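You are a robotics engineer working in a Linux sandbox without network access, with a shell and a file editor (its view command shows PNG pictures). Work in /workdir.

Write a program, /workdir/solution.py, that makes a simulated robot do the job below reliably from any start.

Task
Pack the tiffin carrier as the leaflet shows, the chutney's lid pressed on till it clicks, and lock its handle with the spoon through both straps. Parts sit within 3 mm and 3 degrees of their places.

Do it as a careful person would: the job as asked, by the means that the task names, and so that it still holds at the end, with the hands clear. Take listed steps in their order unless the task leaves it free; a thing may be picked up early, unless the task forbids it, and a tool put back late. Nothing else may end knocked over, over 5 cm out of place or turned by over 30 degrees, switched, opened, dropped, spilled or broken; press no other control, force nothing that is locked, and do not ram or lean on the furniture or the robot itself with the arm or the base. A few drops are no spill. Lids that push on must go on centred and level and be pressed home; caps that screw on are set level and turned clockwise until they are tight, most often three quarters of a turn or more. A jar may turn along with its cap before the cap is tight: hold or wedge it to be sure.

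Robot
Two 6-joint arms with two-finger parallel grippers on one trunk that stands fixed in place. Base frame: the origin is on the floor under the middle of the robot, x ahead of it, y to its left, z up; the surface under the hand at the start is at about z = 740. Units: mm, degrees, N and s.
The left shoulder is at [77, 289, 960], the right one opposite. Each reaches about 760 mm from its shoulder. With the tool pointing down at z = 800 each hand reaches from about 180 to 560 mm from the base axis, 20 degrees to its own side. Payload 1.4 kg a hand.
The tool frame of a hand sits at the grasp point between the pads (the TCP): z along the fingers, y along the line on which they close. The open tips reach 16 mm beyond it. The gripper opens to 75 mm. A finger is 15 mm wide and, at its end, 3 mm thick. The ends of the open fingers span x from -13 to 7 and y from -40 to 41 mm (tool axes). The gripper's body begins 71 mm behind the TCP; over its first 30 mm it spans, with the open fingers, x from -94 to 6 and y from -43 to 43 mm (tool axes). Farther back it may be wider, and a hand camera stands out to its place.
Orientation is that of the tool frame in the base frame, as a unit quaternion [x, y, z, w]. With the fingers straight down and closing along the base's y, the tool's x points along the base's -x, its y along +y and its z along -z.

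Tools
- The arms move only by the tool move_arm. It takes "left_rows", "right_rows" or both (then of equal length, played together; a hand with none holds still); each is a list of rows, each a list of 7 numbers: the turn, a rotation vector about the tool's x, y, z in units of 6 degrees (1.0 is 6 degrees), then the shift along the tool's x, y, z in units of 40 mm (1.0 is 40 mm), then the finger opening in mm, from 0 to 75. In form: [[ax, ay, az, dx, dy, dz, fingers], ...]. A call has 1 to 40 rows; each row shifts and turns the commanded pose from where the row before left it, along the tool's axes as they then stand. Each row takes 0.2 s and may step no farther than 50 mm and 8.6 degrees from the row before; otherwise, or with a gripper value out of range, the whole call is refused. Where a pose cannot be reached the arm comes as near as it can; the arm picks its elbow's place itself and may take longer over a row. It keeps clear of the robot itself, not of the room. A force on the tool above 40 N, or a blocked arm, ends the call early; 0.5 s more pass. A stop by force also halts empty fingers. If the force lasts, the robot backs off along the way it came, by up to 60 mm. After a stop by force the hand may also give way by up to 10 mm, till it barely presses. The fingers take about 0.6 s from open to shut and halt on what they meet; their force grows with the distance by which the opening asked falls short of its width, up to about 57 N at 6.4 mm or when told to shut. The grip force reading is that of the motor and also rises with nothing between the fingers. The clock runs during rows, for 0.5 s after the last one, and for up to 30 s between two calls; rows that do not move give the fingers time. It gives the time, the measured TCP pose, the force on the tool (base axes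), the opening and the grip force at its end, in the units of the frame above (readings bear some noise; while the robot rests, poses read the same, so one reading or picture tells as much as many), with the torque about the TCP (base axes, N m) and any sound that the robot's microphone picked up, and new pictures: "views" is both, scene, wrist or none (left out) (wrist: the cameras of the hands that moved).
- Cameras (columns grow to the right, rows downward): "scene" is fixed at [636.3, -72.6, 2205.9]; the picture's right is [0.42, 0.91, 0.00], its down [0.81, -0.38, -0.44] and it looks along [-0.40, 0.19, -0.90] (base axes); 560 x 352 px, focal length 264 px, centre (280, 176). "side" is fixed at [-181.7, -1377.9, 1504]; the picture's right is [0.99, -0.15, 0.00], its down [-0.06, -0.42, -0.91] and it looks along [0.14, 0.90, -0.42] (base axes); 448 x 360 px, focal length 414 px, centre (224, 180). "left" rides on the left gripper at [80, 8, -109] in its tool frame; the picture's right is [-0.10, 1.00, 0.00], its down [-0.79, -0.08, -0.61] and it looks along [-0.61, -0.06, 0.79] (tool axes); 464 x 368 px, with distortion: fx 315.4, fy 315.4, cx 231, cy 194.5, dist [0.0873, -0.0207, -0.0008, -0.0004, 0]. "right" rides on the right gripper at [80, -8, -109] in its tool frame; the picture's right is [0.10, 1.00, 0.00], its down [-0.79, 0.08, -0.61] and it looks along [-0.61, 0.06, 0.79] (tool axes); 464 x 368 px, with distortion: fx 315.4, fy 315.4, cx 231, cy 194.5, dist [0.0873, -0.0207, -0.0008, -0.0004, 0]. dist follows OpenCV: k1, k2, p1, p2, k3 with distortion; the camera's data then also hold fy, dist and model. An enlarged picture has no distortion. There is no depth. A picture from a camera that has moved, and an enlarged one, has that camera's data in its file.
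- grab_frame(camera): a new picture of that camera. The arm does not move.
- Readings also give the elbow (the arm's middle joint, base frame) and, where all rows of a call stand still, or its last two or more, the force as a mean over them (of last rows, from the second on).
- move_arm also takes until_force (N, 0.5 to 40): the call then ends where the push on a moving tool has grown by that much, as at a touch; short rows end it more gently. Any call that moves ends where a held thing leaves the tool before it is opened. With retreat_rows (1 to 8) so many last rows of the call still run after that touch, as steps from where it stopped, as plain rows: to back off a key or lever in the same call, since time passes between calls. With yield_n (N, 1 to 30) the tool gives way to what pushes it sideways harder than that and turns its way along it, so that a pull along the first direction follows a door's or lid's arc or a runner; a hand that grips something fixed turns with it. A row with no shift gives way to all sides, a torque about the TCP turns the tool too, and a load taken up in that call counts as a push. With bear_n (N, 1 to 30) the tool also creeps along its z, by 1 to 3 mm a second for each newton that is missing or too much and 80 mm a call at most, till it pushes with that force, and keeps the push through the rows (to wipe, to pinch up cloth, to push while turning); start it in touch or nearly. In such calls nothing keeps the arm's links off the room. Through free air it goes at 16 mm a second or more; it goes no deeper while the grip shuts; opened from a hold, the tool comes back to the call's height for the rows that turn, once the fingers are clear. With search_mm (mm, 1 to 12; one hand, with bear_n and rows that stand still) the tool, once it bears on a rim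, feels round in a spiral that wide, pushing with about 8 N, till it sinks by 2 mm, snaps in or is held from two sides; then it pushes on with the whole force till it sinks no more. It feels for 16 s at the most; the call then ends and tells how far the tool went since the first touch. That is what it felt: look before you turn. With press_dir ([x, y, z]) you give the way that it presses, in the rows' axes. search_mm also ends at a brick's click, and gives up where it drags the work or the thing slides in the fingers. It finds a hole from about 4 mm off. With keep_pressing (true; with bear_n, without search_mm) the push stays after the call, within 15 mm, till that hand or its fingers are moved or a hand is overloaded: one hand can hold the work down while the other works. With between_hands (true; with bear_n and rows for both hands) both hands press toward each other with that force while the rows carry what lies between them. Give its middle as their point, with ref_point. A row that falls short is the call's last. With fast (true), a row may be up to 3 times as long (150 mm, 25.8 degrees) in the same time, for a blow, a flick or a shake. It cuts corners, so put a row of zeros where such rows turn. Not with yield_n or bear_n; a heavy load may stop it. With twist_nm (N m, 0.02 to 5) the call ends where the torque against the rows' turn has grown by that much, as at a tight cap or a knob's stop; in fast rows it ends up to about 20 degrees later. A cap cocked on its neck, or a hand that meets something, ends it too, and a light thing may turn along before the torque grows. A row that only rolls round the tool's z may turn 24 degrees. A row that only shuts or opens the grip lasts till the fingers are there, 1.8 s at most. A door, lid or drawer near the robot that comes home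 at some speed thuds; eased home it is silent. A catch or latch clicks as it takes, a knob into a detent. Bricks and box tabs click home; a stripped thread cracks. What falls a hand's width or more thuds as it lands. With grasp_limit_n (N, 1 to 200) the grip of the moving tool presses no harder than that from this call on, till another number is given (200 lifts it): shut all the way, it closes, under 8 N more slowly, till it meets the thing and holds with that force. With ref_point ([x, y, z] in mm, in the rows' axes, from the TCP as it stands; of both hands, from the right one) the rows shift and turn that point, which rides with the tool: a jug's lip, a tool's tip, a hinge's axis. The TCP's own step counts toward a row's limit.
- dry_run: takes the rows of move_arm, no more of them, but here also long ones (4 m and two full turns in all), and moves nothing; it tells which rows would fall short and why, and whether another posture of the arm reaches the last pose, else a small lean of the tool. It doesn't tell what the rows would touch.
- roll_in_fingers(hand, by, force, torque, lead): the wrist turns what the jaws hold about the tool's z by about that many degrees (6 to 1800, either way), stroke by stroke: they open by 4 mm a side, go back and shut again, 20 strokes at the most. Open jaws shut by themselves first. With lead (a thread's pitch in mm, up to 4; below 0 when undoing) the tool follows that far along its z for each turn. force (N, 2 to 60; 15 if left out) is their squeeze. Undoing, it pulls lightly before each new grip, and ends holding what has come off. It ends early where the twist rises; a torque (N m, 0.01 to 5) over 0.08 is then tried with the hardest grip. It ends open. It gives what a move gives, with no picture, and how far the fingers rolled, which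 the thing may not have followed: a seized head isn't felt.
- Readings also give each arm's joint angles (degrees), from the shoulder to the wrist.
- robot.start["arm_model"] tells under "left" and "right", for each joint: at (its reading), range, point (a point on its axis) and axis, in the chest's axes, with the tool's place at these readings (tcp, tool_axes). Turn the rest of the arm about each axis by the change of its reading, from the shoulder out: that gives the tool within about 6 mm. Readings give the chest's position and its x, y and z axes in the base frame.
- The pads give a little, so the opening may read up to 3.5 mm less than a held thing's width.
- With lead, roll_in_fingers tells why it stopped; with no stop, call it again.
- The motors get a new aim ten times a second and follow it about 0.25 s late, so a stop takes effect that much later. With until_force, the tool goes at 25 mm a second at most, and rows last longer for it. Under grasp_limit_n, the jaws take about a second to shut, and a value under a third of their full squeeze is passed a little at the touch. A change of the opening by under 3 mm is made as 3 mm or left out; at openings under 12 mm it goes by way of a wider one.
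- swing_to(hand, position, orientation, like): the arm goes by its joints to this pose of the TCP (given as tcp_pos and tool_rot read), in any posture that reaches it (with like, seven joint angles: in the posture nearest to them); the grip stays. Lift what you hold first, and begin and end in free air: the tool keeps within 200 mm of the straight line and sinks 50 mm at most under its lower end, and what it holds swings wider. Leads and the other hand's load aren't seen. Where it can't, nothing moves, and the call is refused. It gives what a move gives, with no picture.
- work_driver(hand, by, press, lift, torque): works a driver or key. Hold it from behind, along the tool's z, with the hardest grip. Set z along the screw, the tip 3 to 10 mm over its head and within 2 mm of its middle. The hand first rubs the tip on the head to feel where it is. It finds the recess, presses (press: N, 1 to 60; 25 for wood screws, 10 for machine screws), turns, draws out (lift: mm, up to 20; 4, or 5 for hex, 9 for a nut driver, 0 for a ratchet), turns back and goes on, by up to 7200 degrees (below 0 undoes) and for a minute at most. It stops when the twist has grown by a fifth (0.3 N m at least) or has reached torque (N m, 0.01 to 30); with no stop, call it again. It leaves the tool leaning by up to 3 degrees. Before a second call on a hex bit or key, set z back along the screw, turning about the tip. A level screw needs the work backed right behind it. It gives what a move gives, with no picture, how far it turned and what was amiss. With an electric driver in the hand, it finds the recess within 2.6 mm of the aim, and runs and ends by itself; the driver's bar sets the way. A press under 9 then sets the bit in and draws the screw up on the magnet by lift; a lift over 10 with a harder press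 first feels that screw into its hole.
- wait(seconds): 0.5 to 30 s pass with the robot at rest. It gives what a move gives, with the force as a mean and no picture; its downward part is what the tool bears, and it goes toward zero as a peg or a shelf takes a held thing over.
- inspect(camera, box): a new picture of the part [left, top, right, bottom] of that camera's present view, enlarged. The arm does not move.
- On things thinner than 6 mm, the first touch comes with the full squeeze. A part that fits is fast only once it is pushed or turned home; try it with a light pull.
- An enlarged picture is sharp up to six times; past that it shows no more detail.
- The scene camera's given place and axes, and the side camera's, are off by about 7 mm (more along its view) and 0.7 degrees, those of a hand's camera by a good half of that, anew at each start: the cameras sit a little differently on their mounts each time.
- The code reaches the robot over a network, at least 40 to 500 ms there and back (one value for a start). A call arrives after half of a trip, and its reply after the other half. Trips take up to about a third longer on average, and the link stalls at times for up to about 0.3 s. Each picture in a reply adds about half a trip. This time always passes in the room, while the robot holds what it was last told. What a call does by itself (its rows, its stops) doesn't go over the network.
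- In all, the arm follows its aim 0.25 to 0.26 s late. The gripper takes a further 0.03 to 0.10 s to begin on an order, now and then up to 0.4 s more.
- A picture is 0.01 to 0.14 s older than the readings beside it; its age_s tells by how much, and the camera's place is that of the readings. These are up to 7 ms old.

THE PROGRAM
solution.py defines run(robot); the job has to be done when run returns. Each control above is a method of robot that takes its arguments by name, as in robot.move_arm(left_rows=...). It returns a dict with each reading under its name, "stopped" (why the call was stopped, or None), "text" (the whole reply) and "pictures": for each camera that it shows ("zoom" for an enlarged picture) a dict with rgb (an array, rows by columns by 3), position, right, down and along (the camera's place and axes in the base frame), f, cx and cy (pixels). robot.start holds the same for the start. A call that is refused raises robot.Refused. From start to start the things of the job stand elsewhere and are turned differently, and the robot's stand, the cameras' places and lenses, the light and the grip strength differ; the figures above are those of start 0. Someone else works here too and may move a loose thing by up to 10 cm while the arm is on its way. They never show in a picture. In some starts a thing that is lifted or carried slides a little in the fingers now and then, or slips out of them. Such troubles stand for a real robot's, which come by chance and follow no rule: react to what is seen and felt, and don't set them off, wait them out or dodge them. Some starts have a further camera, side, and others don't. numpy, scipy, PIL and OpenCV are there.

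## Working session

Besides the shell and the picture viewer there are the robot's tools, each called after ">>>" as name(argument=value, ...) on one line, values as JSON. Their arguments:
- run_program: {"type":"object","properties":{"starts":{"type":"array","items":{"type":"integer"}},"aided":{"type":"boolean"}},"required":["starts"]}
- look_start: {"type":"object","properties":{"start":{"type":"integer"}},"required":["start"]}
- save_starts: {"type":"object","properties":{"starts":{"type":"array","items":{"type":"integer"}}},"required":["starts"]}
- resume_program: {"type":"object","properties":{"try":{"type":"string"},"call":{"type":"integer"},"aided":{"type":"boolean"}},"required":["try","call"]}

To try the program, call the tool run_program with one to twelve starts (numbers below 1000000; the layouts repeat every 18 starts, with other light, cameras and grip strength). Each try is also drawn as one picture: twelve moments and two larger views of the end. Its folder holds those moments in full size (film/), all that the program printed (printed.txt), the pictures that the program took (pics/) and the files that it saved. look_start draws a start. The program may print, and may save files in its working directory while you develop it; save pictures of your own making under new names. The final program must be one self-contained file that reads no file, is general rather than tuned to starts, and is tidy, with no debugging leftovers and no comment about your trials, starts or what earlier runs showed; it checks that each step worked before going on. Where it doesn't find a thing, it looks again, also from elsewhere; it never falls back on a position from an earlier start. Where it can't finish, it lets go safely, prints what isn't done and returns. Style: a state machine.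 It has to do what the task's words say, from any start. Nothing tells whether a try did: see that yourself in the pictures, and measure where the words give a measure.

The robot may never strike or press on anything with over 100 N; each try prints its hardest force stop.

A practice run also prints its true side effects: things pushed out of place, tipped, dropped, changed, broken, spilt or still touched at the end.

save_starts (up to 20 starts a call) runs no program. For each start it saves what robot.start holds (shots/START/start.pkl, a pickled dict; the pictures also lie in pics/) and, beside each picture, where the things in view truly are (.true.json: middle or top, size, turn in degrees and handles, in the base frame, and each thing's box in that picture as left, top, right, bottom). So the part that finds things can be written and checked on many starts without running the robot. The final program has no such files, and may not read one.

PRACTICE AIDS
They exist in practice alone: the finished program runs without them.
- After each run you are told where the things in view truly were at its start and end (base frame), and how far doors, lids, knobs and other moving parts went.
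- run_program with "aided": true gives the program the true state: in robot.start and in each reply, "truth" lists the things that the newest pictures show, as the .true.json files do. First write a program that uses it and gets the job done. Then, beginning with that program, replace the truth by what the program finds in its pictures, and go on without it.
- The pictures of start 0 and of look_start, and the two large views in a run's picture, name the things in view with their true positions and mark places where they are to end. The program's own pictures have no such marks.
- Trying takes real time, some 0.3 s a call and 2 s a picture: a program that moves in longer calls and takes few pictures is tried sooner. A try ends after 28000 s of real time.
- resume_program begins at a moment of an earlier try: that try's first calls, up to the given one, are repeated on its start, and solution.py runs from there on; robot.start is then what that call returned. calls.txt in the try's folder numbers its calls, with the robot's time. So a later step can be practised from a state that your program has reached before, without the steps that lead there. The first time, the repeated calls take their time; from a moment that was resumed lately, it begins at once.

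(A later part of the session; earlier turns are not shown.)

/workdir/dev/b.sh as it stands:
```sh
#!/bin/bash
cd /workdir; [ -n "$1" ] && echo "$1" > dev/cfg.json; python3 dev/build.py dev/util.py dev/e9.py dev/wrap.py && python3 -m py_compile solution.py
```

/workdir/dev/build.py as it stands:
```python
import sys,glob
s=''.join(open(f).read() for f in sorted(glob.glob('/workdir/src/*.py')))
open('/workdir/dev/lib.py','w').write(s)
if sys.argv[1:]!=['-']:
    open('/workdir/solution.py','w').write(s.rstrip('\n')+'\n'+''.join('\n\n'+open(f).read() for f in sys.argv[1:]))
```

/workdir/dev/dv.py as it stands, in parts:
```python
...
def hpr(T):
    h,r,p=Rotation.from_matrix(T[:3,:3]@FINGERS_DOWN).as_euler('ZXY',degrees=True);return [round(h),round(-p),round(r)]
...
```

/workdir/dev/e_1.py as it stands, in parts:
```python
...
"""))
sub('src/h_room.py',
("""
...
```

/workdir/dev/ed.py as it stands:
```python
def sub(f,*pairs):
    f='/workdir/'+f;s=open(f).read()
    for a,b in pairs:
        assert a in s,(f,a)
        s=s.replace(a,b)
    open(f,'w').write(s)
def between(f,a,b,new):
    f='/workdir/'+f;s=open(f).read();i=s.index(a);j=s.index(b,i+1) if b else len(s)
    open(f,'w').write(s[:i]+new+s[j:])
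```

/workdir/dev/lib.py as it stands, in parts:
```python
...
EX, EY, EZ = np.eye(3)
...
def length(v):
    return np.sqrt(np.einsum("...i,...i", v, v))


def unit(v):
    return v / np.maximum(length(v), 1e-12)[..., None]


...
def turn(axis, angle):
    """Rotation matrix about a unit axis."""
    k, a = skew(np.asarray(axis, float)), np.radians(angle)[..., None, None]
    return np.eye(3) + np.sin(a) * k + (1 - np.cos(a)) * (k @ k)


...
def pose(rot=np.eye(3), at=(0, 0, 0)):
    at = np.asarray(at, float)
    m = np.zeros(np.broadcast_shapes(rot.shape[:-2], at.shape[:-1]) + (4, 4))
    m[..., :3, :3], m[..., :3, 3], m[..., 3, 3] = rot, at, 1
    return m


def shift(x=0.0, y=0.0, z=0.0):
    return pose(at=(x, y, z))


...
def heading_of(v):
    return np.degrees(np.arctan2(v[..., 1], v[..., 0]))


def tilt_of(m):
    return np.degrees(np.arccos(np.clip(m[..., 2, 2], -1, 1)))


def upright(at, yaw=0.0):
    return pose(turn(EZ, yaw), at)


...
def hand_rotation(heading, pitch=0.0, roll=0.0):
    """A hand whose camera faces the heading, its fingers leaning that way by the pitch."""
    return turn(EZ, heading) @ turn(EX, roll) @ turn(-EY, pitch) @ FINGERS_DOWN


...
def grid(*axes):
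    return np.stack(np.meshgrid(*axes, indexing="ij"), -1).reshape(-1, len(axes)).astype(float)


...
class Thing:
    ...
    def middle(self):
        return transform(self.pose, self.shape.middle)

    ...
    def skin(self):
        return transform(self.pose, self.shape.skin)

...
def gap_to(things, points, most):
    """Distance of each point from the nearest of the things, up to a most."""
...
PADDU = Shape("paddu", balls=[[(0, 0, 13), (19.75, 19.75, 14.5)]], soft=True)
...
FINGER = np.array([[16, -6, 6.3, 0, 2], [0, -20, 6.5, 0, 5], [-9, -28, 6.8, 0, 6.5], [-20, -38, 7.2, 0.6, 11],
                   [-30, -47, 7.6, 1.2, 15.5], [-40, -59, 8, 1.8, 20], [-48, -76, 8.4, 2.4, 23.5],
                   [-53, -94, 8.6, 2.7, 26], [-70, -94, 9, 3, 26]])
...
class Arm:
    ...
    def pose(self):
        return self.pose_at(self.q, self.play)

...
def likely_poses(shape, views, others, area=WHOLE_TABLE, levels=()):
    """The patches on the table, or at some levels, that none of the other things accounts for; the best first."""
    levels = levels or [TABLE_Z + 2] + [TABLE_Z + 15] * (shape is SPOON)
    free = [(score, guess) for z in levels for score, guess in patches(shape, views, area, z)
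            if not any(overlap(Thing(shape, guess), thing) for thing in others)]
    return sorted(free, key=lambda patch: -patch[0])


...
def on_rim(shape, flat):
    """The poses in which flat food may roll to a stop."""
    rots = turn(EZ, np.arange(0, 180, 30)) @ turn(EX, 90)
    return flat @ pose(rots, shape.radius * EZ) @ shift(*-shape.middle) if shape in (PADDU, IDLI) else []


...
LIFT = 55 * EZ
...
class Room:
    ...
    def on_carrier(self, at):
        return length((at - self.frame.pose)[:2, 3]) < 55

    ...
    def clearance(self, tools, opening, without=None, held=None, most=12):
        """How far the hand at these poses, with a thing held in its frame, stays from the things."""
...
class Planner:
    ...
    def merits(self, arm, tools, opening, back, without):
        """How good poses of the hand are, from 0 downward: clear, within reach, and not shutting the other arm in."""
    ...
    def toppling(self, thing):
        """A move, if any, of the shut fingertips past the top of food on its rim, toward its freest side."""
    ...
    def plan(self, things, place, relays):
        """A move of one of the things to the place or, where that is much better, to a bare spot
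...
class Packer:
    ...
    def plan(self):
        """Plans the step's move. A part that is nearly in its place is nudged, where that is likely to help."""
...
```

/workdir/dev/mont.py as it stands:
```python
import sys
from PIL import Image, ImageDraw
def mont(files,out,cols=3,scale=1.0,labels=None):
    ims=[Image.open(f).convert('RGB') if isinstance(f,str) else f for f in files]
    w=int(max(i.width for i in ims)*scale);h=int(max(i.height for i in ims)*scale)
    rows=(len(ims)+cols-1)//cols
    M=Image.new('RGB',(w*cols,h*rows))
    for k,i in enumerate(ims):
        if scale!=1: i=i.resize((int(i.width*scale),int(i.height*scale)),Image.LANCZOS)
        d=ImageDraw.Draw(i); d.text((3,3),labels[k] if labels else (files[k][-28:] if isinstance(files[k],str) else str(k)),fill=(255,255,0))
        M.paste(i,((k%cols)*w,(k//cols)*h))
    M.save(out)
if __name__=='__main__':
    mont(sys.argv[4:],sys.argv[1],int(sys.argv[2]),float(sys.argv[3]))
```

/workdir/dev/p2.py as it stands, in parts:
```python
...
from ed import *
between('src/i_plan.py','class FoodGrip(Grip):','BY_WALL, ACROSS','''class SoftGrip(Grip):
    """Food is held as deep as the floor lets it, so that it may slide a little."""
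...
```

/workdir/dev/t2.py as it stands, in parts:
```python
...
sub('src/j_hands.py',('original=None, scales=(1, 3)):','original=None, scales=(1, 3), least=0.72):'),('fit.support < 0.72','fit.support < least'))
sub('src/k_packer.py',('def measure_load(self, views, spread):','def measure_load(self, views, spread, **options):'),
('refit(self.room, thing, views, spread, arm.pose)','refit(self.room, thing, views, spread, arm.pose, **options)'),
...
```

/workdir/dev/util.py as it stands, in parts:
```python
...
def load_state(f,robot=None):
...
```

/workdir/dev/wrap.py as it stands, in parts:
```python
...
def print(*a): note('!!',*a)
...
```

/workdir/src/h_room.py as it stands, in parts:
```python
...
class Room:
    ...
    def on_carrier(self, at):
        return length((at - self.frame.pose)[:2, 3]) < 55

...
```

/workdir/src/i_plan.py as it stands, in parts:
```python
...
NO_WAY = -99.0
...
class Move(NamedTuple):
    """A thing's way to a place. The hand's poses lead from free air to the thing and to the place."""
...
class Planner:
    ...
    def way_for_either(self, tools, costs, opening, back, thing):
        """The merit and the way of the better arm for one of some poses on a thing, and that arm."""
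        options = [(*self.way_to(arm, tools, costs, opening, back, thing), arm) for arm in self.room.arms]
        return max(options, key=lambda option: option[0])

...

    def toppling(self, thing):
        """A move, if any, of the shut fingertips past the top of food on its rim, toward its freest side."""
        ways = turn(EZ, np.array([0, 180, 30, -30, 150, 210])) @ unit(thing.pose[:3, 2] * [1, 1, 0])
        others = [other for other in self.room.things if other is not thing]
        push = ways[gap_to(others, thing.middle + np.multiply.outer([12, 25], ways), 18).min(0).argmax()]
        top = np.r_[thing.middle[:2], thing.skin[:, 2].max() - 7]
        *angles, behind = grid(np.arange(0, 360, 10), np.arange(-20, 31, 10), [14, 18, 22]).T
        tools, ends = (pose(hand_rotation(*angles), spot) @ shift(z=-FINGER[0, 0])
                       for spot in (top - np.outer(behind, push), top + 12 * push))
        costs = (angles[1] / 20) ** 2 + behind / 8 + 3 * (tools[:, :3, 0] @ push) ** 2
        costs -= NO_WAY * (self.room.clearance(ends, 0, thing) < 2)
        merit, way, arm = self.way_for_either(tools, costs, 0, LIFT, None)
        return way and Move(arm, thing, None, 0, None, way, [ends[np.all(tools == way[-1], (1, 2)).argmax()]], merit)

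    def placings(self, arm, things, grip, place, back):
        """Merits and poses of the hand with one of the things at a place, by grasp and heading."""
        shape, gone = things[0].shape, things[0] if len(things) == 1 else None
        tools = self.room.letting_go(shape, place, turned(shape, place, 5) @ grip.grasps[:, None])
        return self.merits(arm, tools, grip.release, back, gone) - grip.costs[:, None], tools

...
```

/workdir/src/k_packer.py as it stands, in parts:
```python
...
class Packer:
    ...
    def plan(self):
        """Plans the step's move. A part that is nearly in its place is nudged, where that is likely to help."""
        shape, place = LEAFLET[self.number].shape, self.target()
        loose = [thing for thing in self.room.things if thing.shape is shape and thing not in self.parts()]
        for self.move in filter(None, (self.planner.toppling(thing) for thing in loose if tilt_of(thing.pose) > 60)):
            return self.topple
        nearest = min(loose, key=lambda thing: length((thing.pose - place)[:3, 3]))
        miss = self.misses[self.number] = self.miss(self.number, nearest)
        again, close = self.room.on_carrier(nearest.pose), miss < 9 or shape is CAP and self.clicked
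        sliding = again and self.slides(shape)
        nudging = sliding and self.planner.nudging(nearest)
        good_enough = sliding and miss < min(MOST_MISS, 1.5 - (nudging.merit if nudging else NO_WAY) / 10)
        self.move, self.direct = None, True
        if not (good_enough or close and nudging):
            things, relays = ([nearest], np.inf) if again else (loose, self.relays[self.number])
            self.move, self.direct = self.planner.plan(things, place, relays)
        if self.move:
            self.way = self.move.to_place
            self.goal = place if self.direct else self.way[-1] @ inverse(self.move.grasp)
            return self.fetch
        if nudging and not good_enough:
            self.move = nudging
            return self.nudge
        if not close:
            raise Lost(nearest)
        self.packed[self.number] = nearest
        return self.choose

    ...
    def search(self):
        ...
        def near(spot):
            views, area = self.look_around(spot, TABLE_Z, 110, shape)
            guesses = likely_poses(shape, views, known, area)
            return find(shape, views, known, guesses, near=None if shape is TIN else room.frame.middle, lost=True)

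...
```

>>> resume_program(try="059_start114", call=236)

```text
start 114: the program ran to its end; ended at 959 s after 190 calls; force stops 0; side effects: tf paddu1 is still touched; tf paddu2 is still touched; picture: runs/061_start114/film.png
truly, at the start (base frame, mm): carrier frame middle [457.0, 52.0, 824.0], turned 109.0 degrees; tiffin tin middle [252.0, 209.0, 763.0], turned 102.0 degrees; tiffin tin middle [303.0, 388.0, 763.0], turned 78.0 degrees; tiffin tin middle [466.0, 432.0, 763.0], turned 100.0 degrees; shallow tiffin lid middle [406.0, 214.0, 748.0], turned 89.0 degrees; fried paddu dumpling middle [221.0, -131.0, 757.0], turned -81.0 degrees; fried paddu dumpling middle [252.0, -347.0, 755.0], turned 117.0 degrees; fried paddu dumpling middle [372.0, -116.0, 757.0], turned 73.0 degrees; fried paddu dumpling middle [289.0, -93.0, 757.0], turned -44.0 degrees; small idli middle [307.0, -204.0, 754.0], turned 67.0 degrees; small idli middle [314.0, -284.0, 754.0], turned 104.0 degrees; small idli middle [557.0, -281.0, 750.0], turned 3.0 degrees; boondi laddu middle [387.0, -198.0, 759.0], turned 178.0 degrees; boondi laddu middle [232.0, -265.0, 759.0], turned 147.0 degrees; chutney cup middle [217.0, 88.0, 754.0], turned 63.0 degrees; carrier handle middle [521.0, 232.0, 763.0], turned -79.0 degrees
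truly, at the end (base frame, mm): carrier frame middle [457.0, 52.0, 824.0], turned 109.0 degrees; tiffin tin middle [252.0, 209.0, 763.0], turned 102.0 degrees; tiffin tin middle [456.0, 52.0, 767.0], turned -87.0 degrees; tiffin tin middle [466.0, 432.0, 763.0], turned 100.0 degrees; shallow tiffin lid middle [406.0, 214.0, 748.0], turned 89.0 degrees; fried paddu dumpling middle [221.0, -131.0, 757.0], turned -81.0 degrees; fried paddu dumpling middle [444.0, 22.0, 782.0], turned 148.0 degrees; fried paddu dumpling middle [465.0, 16.0, 760.0], turned 31.0 degrees; fried paddu dumpling middle [429.0, 67.0, 761.0], turned -75.0 degrees; small idli middle [307.0, -204.0, 754.0], turned 67.0 degrees; small idli middle [314.0, -284.0, 754.0], turned 104.0 degrees; small idli middle [557.0, -281.0, 750.0], turned 3.0 degrees; boondi laddu middle [387.0, -198.0, 759.0], turned 178.0 degrees; boondi laddu middle [232.0, -265.0, 759.0], turned 147.0 degrees; chutney cup middle [217.0, 88.0, 754.0], turned 63.0 degrees; carrier handle middle [521.0, 232.0, 763.0], turned -79.0 degrees
```

```bash
cd /workdir/runs && grep -v 'settle\|-- ' 061_start114/trace.txt | awk '!/ F[0-9]+ / || /sup (0\.[789]|1)/' | sed 's/ seen.*//; s/ d \[.*\] sup/ sup/' | cut -c1-110
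```

```text
258 F3 paddu [3, 4, 5] [455.9 23.7 774.] sup 0.72
258 F5 paddu [3, 4, 5] [439.3 25 775.] sup 0.71
258 F6 paddu [3, 4, 5] [439.5 20 771.5] sup 0.80
258 F7 paddu [3, 4, 5] [438.7 14 762.7] sup 0.78
258 F9 paddu [3, 4, 5] [442.9 19.9 760.9] sup 0.77
258 F11 paddu [3, 4, 5] [436.4 22.8 784.5] sup 0.70
258 F12 paddu [3, 4, 5] [434.4 20.8 782.2] sup 0.71
258 F14 paddu [3, 4, 5] [436.9 9.1 787.] sup 0.71
258 F15 paddu [3, 4, 5] [442 1.6 785.4] sup 0.74
258 F17 paddu [3, 4, 5] [444.7 10.7 750.5] sup 0.70
258 F18 paddu [3, 4, 5] [440.9 20.6 765.9] sup 0.79
258 F19 paddu [3, 4, 5] [441.7 21.1 765.4] sup 0.75
258 F20 paddu [3, 4, 5] [439.1 20.4 769.5] sup 0.87
258 F21 paddu [3, 4, 5] [438.3 19.5 768.2] sup 0.89
258 F22 paddu [3, 4, 5] [438.7 11.2 761.9] sup 0.71
258 F31 paddu [3, 4, 5] [440.3 6.2 790.5] sup 0.76
258 F36 paddu [4, 3, 5] [413.6 65.7 797.8] sup 0.73
258 F44 paddu [3, 4, 5] [430.7 19.6 788.8] sup 0.70
260 !! Setback: the paddu is not where it was
266 F56 paddu [6, 7, 8] [454.3 4.6 743.1] sup 0.81
266 F57 paddu [6, 7, 8] [449 12.2 741.6] sup 0.83
266 F58 paddu [6, 7, 8] [453.3 12.3 763.] sup 0.89
266 F59 paddu [6, 7, 8] [458.1 13.6 760.7] sup 0.81
266 F60 paddu [6, 7, 8] [441.4 8.9 764.2] sup 0.81
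266 F61 paddu [6, 7, 8] [435.9 3.9 759.6] sup 0.91
266 F62 paddu [6, 7, 8] [445.3 -3.3 763.5] sup 0.85
266 F63 paddu [6, 7, 8] [448 -7.3 749.3] sup 0.93
268 == MOVE 2 paddu r 80,10,0 70,10,0 m-0.2 RELAY
269 fingers r (51,) 51.0 0.1
271 F65 paddu [9] [252.2 -342.2 744.9] sup 1.00
273 F66 paddu [10] [251.2 -345.3 744.1] sup 0.75
273 F67 paddu [10] [251.2 -342.1 744.8] sup 1.00
277 fingers r (np.float64(43.00000000000001),) 43.0 0.0
278 fingers r (0, 1) 36.2 1.2
282 F70 paddu [11] [248.4 -356.1 811.4] sup 1.00
284 F71 paddu [12] [250.3 -23.3 798.3] sup 0.84
284 F72 paddu [12] [250 -24.3 799.1] sup 0.84
284 F73 paddu [12] [250.9 -20.6 797.5] sup 1.00
298 fingers r (42,) 42.2 0.1
301 fingers r (75,) 75.0 0.0
302 == MOVE 2 paddu l -90,25,10 -121,25,10 m-7.9 
303 fingers l (51,) 51.0 0.1
305 F74 paddu [13] [251.3 -14.4 740.7] sup 1.00
308 F75 paddu [14] [251.4 -13.7 740.9] sup 1.00
313 fingers l (np.float64(43.00000000000001),) 43.0 0.1
314 fingers l (0, 1) 37.1 0.7
318 F76 paddu [15] [245.8 5.8 802.9] sup 1.00
320 F77 tin [16] [454.9 52.1 743.4] sup 0.99
323 F78 paddu [17] [442.8 22.7 813.7] sup 1.00
327 F79 tin [18] [455.6 51.6 742.9] sup 0.97
327 F80 tin [19] [455.4 51.7 741.7] sup 0.95
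327 F81 paddu [18, 19] [442.2 23.6 814.3] sup 1.00
339 !! Setback: the paddu is held up
340 fingers l (0.0, 1) 37.1 0.1
345 F84 paddu [20] [247.6 -19.2 798.5] sup 0.80
359 fingers l (42,) 42.2 0.1
362 fingers l (75,) 75.0 0.0
363 == MOVE 2 paddu r 95,5,0 94,5,0 m-12.1 
364 fingers r (51,) 51.0 0.2
366 F85 paddu [21] [258.6 -17.3 740.4] sup 1.00
366 !! Setback: the paddu has moved
368 fingers r (75,) 75.0 0.1
369 == MOVE 2 paddu r 65,5,0 94,5,0 m-13.3 
370 fingers r (51,) 51.0 0.1
372 F86 paddu [22] [259.1 -17.4 740.6] sup 1.00
374 F87 paddu [23] [259 -17.4 740.6] sup 1.00
378 fingers r (np.float64(43.00000000000001),) 43.0 0.2
379 fingers r (0, 1) 37.2 1.0
383 F88 paddu [24] [257.7 -20.7 805.9] sup 0.97
385 F89 tin [25] [455.2 51.7 743.2] sup 0.92
388 F90 paddu [26] [442.1 22 819.] sup 1.00
393 F91 tin [27] [455.4 52.5 742.8] sup 0.99
393 F92 tin [28] [454.8 51.2 744.6] sup 0.96
393 F93 paddu [27, 28] [442.3 22 819.3] sup 0.97
406 !! Setback: the paddu is held up
407 fingers r (0.0, 1) 37.2 2.0
412 F94 tin [29] [455.5 52.2 743.5] sup 0.92
415 F95 paddu [30] [442.7 22.5 819.3] sup 1.00
419 F96 tin [31] [455.8 52.1 742.6] sup 0.99
419 F97 tin [32] [454.7 50.4 744.2] sup 0.94
419 F98 paddu [31, 32] [442 23.8 819.8] sup 0.98
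436 !! Setback: the paddu is held up
```

```bash
cd /workdir/dev && export OMP_NUM_THREADS=1 OPENBLAS_NUM_THREADS=1 && ls ../runs/061_start114 | grep "state02[56]" | tr '\n' ' '; cat > t64.py <<'EOF'
from dv import *
f=sorted(glob.glob('/workdir/runs/061_start114/state*plan.pkl'))[0]
p,_=load_state(f);room=p.room;self=p.planner
thing=room.things[-1];print(thing.middle,tilt_of(thing.pose),thing.pose[:3,2],room.frame.pose[:3,3],heading_of(room.frame.pose[:3,0]))
ways = turn(EZ, np.array([0, 180, 30, -30, 150, 210])) @ unit(thing.pose[:3, 2] * [1, 1, 0])
others = [other for other in self.room.things if other is not thing]
g=gap_to(others, thing.middle + np.multiply.outer([12, 25], ways), 18).min(0);print(g)
for push in ways:
    top = np.r_[thing.middle[:2], thing.skin[:, 2].max() - 7]
    *angles, behind = grid(np.arange(0, 360, 10), np.arange(-20, 31, 10), [14, 18, 22]).T
    tools, ends = (pose(hand_rotation(*angles), spot) @ shift(z=-FINGER[0, 0]) for spot in (top - np.outer(behind, push), top + 12 * push))
    c0,c1=room.clearance(tools,0),room.clearance(ends,0,thing)
    print(round(heading_of(push)),top,c0.max(),c1.max(),np.minimum(c0,c1).max(),[(self.merits(a,tools,0,LIFT,None)[c1>2].max(initial=-99)) for a in p.arms])
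print(self.toppling(thing))
EOF
python3 t64.py
```

```text
state0258_choose.pkl state0260_choose.pkl state0260_plan.pkl state0260_recover.pkl state0260_search.pkl state0266_choose.pkl state0268_fetch.pkl state0268_plan.pkl [449.81  14.35 767.15] 94.83771852243143 [ 0.91 -0.41 -0.08] [456.11  52.16 741.08] -70.74953695708288
[ 5.92 17.02 16.85 -0.88 14.56  6.06]
-24 [449.81  14.35 779.8 ] 6.501624623942462 8.075378457551665 3.269382033136114 [np.float64(-1.272870129928534), np.float64(-10.989244642829162)]
156 [449.81  14.35 779.8 ] 3.606933636678384 9.888307271534028 3.606933636678384 [np.float64(-12.63129332675381), np.float64(-99.0)]
6 [449.81  14.35 779.8 ] 2.4888554226029767 11.736880228679578 1.910040197672764 [np.float64(-5.591580787901055), np.float64(-19.067545217949682)]
-54 [449.81  14.35 779.8 ] 8.031136385790095 4.237759043759567 4.1902833442903 [np.float64(-2.298691902926313), np.float64(-5.990410584337697)]
126 [449.81  14.35 779.8 ] -0.8663624648074446 12.0 -0.8663624648074446 [np.float64(-19.62988790326013), np.float64(-99.0)]
-174 [449.81  14.35 779.8 ] 5.978762459033938 5.03681172620967 4.700315252745783 [np.float64(-22.25974481807485), np.float64(-99.0)]
None
```

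```bash
cd /workdir && export OMP_NUM_THREADS=1 OPENBLAS_NUM_THREADS=1 && python3 - <<'EOF'
import sys; sys.path.insert(0,'dev')
from ed import *
between('src/i_plan.py','    def toppling(self, thing):','    def placings(','''    def toppling(self, thing):
        """A move, if any, of the shut fingertips past the top of food on its rim, toward a free side."""
        *angles, aslant, behind = grid(range(0, 360, 15), range(-20, 31, 10), (-10, 0, 10),
                                       (-30, 0, 30, 150, 180, 210), (16, 21)).T
        pushes = turn(EZ, aslant) @ unit(thing.pose[:3, 2] * [1, 1, 0])
        others = [other for other in self.room.things if other is not thing]
        cramped = 18 - gap_to(others, thing.middle + np.multiply.outer([12, 25], pushes), 18).min(0)
        top = np.r_[thing.middle[:2], thing.skin[:, 2].max() - 7]
        tools, ends = (pose(hand_rotation(*angles), spots) @ shift(z=-FINGER[0, 0])
                       for spots in (top - behind[:, None] * pushes, top + 10 * pushes))
        costs = length(np.transpose(angles[1:]) / 20) + cramped - NO_WAY * (self.room.clearance(ends, 0, thing) < 2)
        merit, way, arm = self.way_for_either(tools, costs, 0, LIFT, None)
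        return way and Move(arm, thing, None, 0, None, way, ends[np.all(tools == way[-1], (1, 2))], merit)

''')
sub('src/h_room.py',("[:2, 3]) < 55","[:2, 3]) < 60"))
EOF
python3 dev/build.py -; cd dev; cat > t64.py <<'EOF'
from dv import *
f=sorted(glob.glob('/workdir/runs/061_start114/state*plan.pkl'))[0]
p,_=load_state(f);room=p.room;self=p.planner
thing=room.things[-1];t=time.time()
m=self.toppling(thing);print(time.time()-t,m and (m.arm.side,m.merit,hpr(m.to_thing[-1]),m.to_thing[-1][:3,3],m.to_place[-1][:3,3]))
rng=np.random.default_rng(0);n=0
while n<16:
    a=rng.uniform(0,360);at=upright(room.frame.pose[:3,3]+7*EZ+turn(EZ,a)@[rng.uniform(25,42),0,0],rng.uniform(0,30));thing.pose=on_rim(PADDU,at)[rng.integers(6)]
    if gap_to(room.things[:-1],thing.skin[thing.skin[:,2]>755],5).min()<-.5: continue
    n+=1;m=self.toppling(thing);print(m and round(m.merit,1),end=' ')
EOF
python3 t64.py
```

```text
2.7804930210113525 ('left', np.float64(-4.541451809493731), [45, -20, -10], array([471.02,  11.52, 794.6 ]), array([442.7 ,  24.13, 794.6 ]))
-7.1 -16.0 -3.5 -11.3 -8.8 -6.1 -9.3 -10.4 -19.3 -2.5 -3.8 -5.9 -1.5 -2.6 -11.4 -14.0 
```

```bash
cd /workdir && dev/b.sh
```

```text
(no output)
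```

>>> resume_program(try="059_start114", call=236)

```text
start 114: the program ran to its end; ended at 954 s after 166 calls; force stops 0; side effects: none; picture: runs/062_start114/film.png
truly, at the start (base frame, mm): carrier frame middle [457.0, 52.0, 824.0], turned 109.0 degrees; tiffin tin middle [252.0, 209.0, 763.0], turned 102.0 degrees; tiffin tin middle [303.0, 388.0, 763.0], turned 78.0 degrees; tiffin tin middle [466.0, 432.0, 763.0], turned 100.0 degrees; shallow tiffin lid middle [406.0, 214.0, 748.0], turned 89.0 degrees; fried paddu dumpling middle [221.0, -131.0, 757.0], turned -81.0 degrees; fried paddu dumpling middle [252.0, -347.0, 755.0], turned 117.0 degrees; fried paddu dumpling middle [372.0, -116.0, 757.0], turned 73.0 degrees; fried paddu dumpling middle [289.0, -93.0, 757.0], turned -44.0 degrees; small idli middle [307.0, -204.0, 754.0], turned 67.0 degrees; small idli middle [314.0, -284.0, 754.0], turned 104.0 degrees; small idli middle [557.0, -281.0, 750.0], turned 3.0 degrees; boondi laddu middle [387.0, -198.0, 759.0], turned 178.0 degrees; boondi laddu middle [232.0, -265.0, 759.0], turned 147.0 degrees; chutney cup middle [217.0, 88.0, 754.0], turned 63.0 degrees; carrier handle middle [521.0, 232.0, 763.0], turned -79.0 degrees
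truly, at the end (base frame, mm): carrier frame middle [457.0, 51.0, 824.0], turned 110.0 degrees; tiffin tin middle [252.0, 209.0, 763.0], turned 102.0 degrees; tiffin tin middle [456.0, 51.0, 767.0], turned -86.0 degrees; tiffin tin middle [466.0, 432.0, 763.0], turned 100.0 degrees; shallow tiffin lid middle [406.0, 214.0, 748.0], turned 89.0 degrees; fried paddu dumpling middle [221.0, -131.0, 757.0], turned -81.0 degrees; fried paddu dumpling middle [252.0, -347.0, 755.0], turned 117.0 degrees; fried paddu dumpling middle [443.0, 22.0, 761.0], turned 101.0 degrees; fried paddu dumpling middle [429.0, 66.0, 761.0], turned -76.0 degrees; small idli middle [307.0, -204.0, 754.0], turned 67.0 degrees; small idli middle [314.0, -284.0, 754.0], turned 104.0 degrees; small idli middle [557.0, -281.0, 750.0], turned 3.0 degrees; boondi laddu middle [387.0, -198.0, 759.0], turned 178.0 degrees; boondi laddu middle [232.0, -265.0, 759.0], turned 147.0 degrees; chutney cup middle [217.0, 88.0, 754.0], turned 63.0 degrees; carrier handle middle [521.0, 232.0, 763.0], turned -79.0 degrees
```

```bash
cd /workdir/runs && grep -v ' -- ' 062_start114/trace.txt | awk '!/ F[0-9]+ / || /sup (0\.[89]|1)/' | sed 's/ seen.*//; s/ d \[.*\] sup/ sup/' | cut -c1-110 | head -70
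```

```text
258 F9 paddu [3, 4, 5] [444.2 17.9 758.3] sup 0.80
258 F12 paddu [3, 4, 5] [438.3 20.3 772.6] sup 0.83
258 F20 paddu [3, 4, 5] [438.9 19.9 770.9] sup 0.83
258 F21 paddu [3, 4, 5] [438.7 19.8 769.2] sup 0.96
260 == TOPPLE 2 paddu l 45,-20,-10 45,-20,-10 m-4.0 
261 fingers l (0,) 0.0 40.1
264 F56 paddu [6] [438.5 19.7 769.5] sup 0.91
266 settle l [470.9 11.1 825.1] [-0.5 0 -2.1 -0.3 0.5 0.1] F [6.8 -1.7 -0.4]
267 F57 paddu [7] [438.9 19.6 769.9] sup 0.91
269 settle l [470.8 11.1 809.3] [0.8 -0.1 0.7 -0.3 0.1 0.1] F [0 0.5 1.]
270 settle l [471.2 11.1 795.5] [0.7 0.4 1.2 -0.1 0.2 0.1] F [0.9 0.2 1.6]
273 settle l [471.2 11.1 795.5] [-0.8 0.4 0.1 0.6 0.1 -0.] F [3.3 -0.7 -0.3]
276 settle l [463.6 14.6 795.6] [1.1 -0.6 0.3 0.2 -0.4 0.1] F [6.4 -2.3 -0.2]
278 settle l [456.8 17.8 795.6] [0.4 0.8 -0.5 0.2 -0.1 0.2] F [4.4 -2 -1.1]
279 settle l [450 21 795.6] [1.1 0.1 0.2 0.2 0.1 0.1] F [5 -2.6 -0.2]
280 settle l [443.2 24.2 795.5] [0.3 0.3 -0.2 0.2 0.1 0.1] F [5.4 -2 -1.5]
281 settle l [457.3 17.8 795.5] [-1.2 0 0.7 -0.2 0.1 0.1] F [-7.9 2.6 1.4]
282 settle l [471.2 11.1 795.5] [-0.1 0.7 -1.1 -0.1 -0.1 0.] F [-7.9 2 0.6]
285 fingers l (75,) 74.6 0.0
291 F58 paddu [8, 9, 10] [422.7 23.5 739.9] sup 0.93
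293 !! Setback: the paddu is not where it was
305 F75 paddu [14, 16, 15] [425.8 28.6 748.3] sup 0.99
305 F76 paddu [14, 16, 15] [425.8 28.6 748.3] sup 0.99
307 == NUDGE 2 paddu l -130,35,0 -130,35,0 m-16.3 
308 fingers l (42,) 41.8 0.1
311 F93 paddu [17] [425.2 29.6 748.7] sup 1.00
314 settle l [430.5 35.9 803.2] [0.1 0.5 0.5 0 0.2 -0.1] F [-5.7 2.5 1.3]
315 F94 paddu [18] [425 30 748.5] sup 0.98
316 settle l [430.5 36.4 788.4] [0.7 -0.1 0.9 0 0.2 0.] F [0.1 -0.5 1.2]
317 settle l [430.4 36.3 773.] [0.7 0.2 0.9 0 0.2 0.] F [0.2 0.2 1.5]
318 settle l [430.4 36.3 773.] [0.1 0.2 0.8 0.3 0.3 0.2] F [-1.6 2.3 -0.2]
319 fingers l (42.0,) 41.8 0.1
320 fingers l (0, 1) 35.3 2.9
322 settle l [438.8 33.6 775.8] [1.1 -0.4 1.2 0.2 -0.3 -0.2] F [2.2 -1 0.1]
325 settle l [438.8 33.6 775.8] [-0.2 -0.1 0 0.2 -0.1 -0.1] F [1 -0.4 -2.5]
326 fingers l (42,) 42.2 0.0
327 settle l [438.4 33.6 802.] [-0.9 0.3 -1.6 0.1 0.2 -0.] F [-1 0.5 -2.1]
328 settle l [438.6 33.5 828.] [0.4 -0.6 1.8 -0.2 -0.4 -0.] F [2.4 -1.2 -0.9]
330 fingers l (75,) 75.0 0.1
334 F95 tin [19] [455.4 51.8 743.2] sup 0.99
334 F96 tin [20] [455 52 743.3] sup 0.96
334 F97 paddu [19, 20] [433.5 25.7 747.8] sup 1.00
334 F98 paddu [19, 20] [428.1 67.5 747.6] sup 0.99
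334 !! OFF [-5.7 -6.7 -0.4] t0.0 
335 == NUDGE 2 paddu r 50,10,0 50,10,0 m-12.2 
336 fingers r (42,) 42.0 0.1
339 F99 paddu [21] [433.5 25.7 748.1] sup 0.97
340 settle r [432.2 24.1 802.6] [-0.2 0.1 0.8 -0.1 0.1 0.1] F [0.9 0.7 2.3]
341 F100 paddu [22] [433.2 25.5 748.4] sup 0.97
342 settle r [431.9 24 788.1] [-0.1 0 0.9 0.1 -0.1 0.1] F [-0.1 0.5 1.1]
343 settle r [431.9 23.9 772.8] [0.6 0.7 0.3 0.1 -0.1 0.1] F [0.7 -0.2 1.4]
343 settle r [431.9 23.9 772.8] [0.6 0.7 0.3 0.1 -0.1 0.1] F [0.7 -0.2 1.4]
344 fingers r (42.0,) 42.0 0.0
345 fingers r (0, 1) 34.6 3.0
347 settle r [436.5 22.9 775.1] [-0.7 -0.3 -0.5 -0.1 0.1 -0.1] F [-4.4 -5 0.5]
351 settle r [436.5 22.9 775.1] [0.1 0.3 0 0 -0.1 -0.] F [4.7 4.1 -1.2]
352 fingers r (42,) 41.5 0.0
353 settle r [436.2 23.1 800.8] [-1.5 -1 -2 -0.2 0.3 0.] F [-0.2 0.7 -1.7]
354 settle r [436.5 23.2 827.8] [-0.7 -0.1 0.9 0.1 0 0.] F [0.1 -0.9 -2.9]
356 fingers r (75,) 74.5 0.1
360 F101 tin [23] [455.8 51.3 743.3] sup 0.99
360 F102 tin [24] [456.7 50.4 741.8] sup 0.98
360 F103 paddu [23, 24] [436.5 24.1 748.7] sup 0.98
360 F104 paddu [23, 24] [427.6 66.1 748.7] sup 0.99
360 !! OFF [-3.8 -4.7 0.4] t0.0 
362 == NUDGE 2 paddu l -120,30,5 -120,30,5 m-12.8 
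363 fingers l (42,) 42.0 0.0
366 F105 paddu [25] [437.7 25.6 748.8] sup 1.00
367 settle l [440.4 32.5 803.9] [-0.7 -0.5 -0.3 0.1 -0.1 0.1] F [-0.5 -0.1 0.8]
368 F106 paddu [26] [437 24.7 748.6] sup 1.00
```

```bash
cd /workdir && python3 - <<'EOF'
import sys; sys.path.insert(0,'dev')
from ed import *
sub('src/k_packer.py',("""            guesses = likely_poses(shape, views, known, area)
""","""            guesses = [guess for guess in likely_poses(shape, views, known, area) if not room.on_carrier(guess[1])]
"""),
('''        for self.move in filter(None, (self.planner.toppling(thing) for thing in loose if tilt_of(thing.pose) > 60)):
            return self.topple
''','''        steepest = max(loose, key=lambda thing: tilt_of(thing.pose))
        self.move = tilt_of(steepest.pose) > 60 and self.planner.toppling(steepest)
        if self.move:
            return self.topple
'''))
EOF
cp -r src dev/src063; dev/b.sh '{"setbacks":14}'
```

```text
(no output)
```

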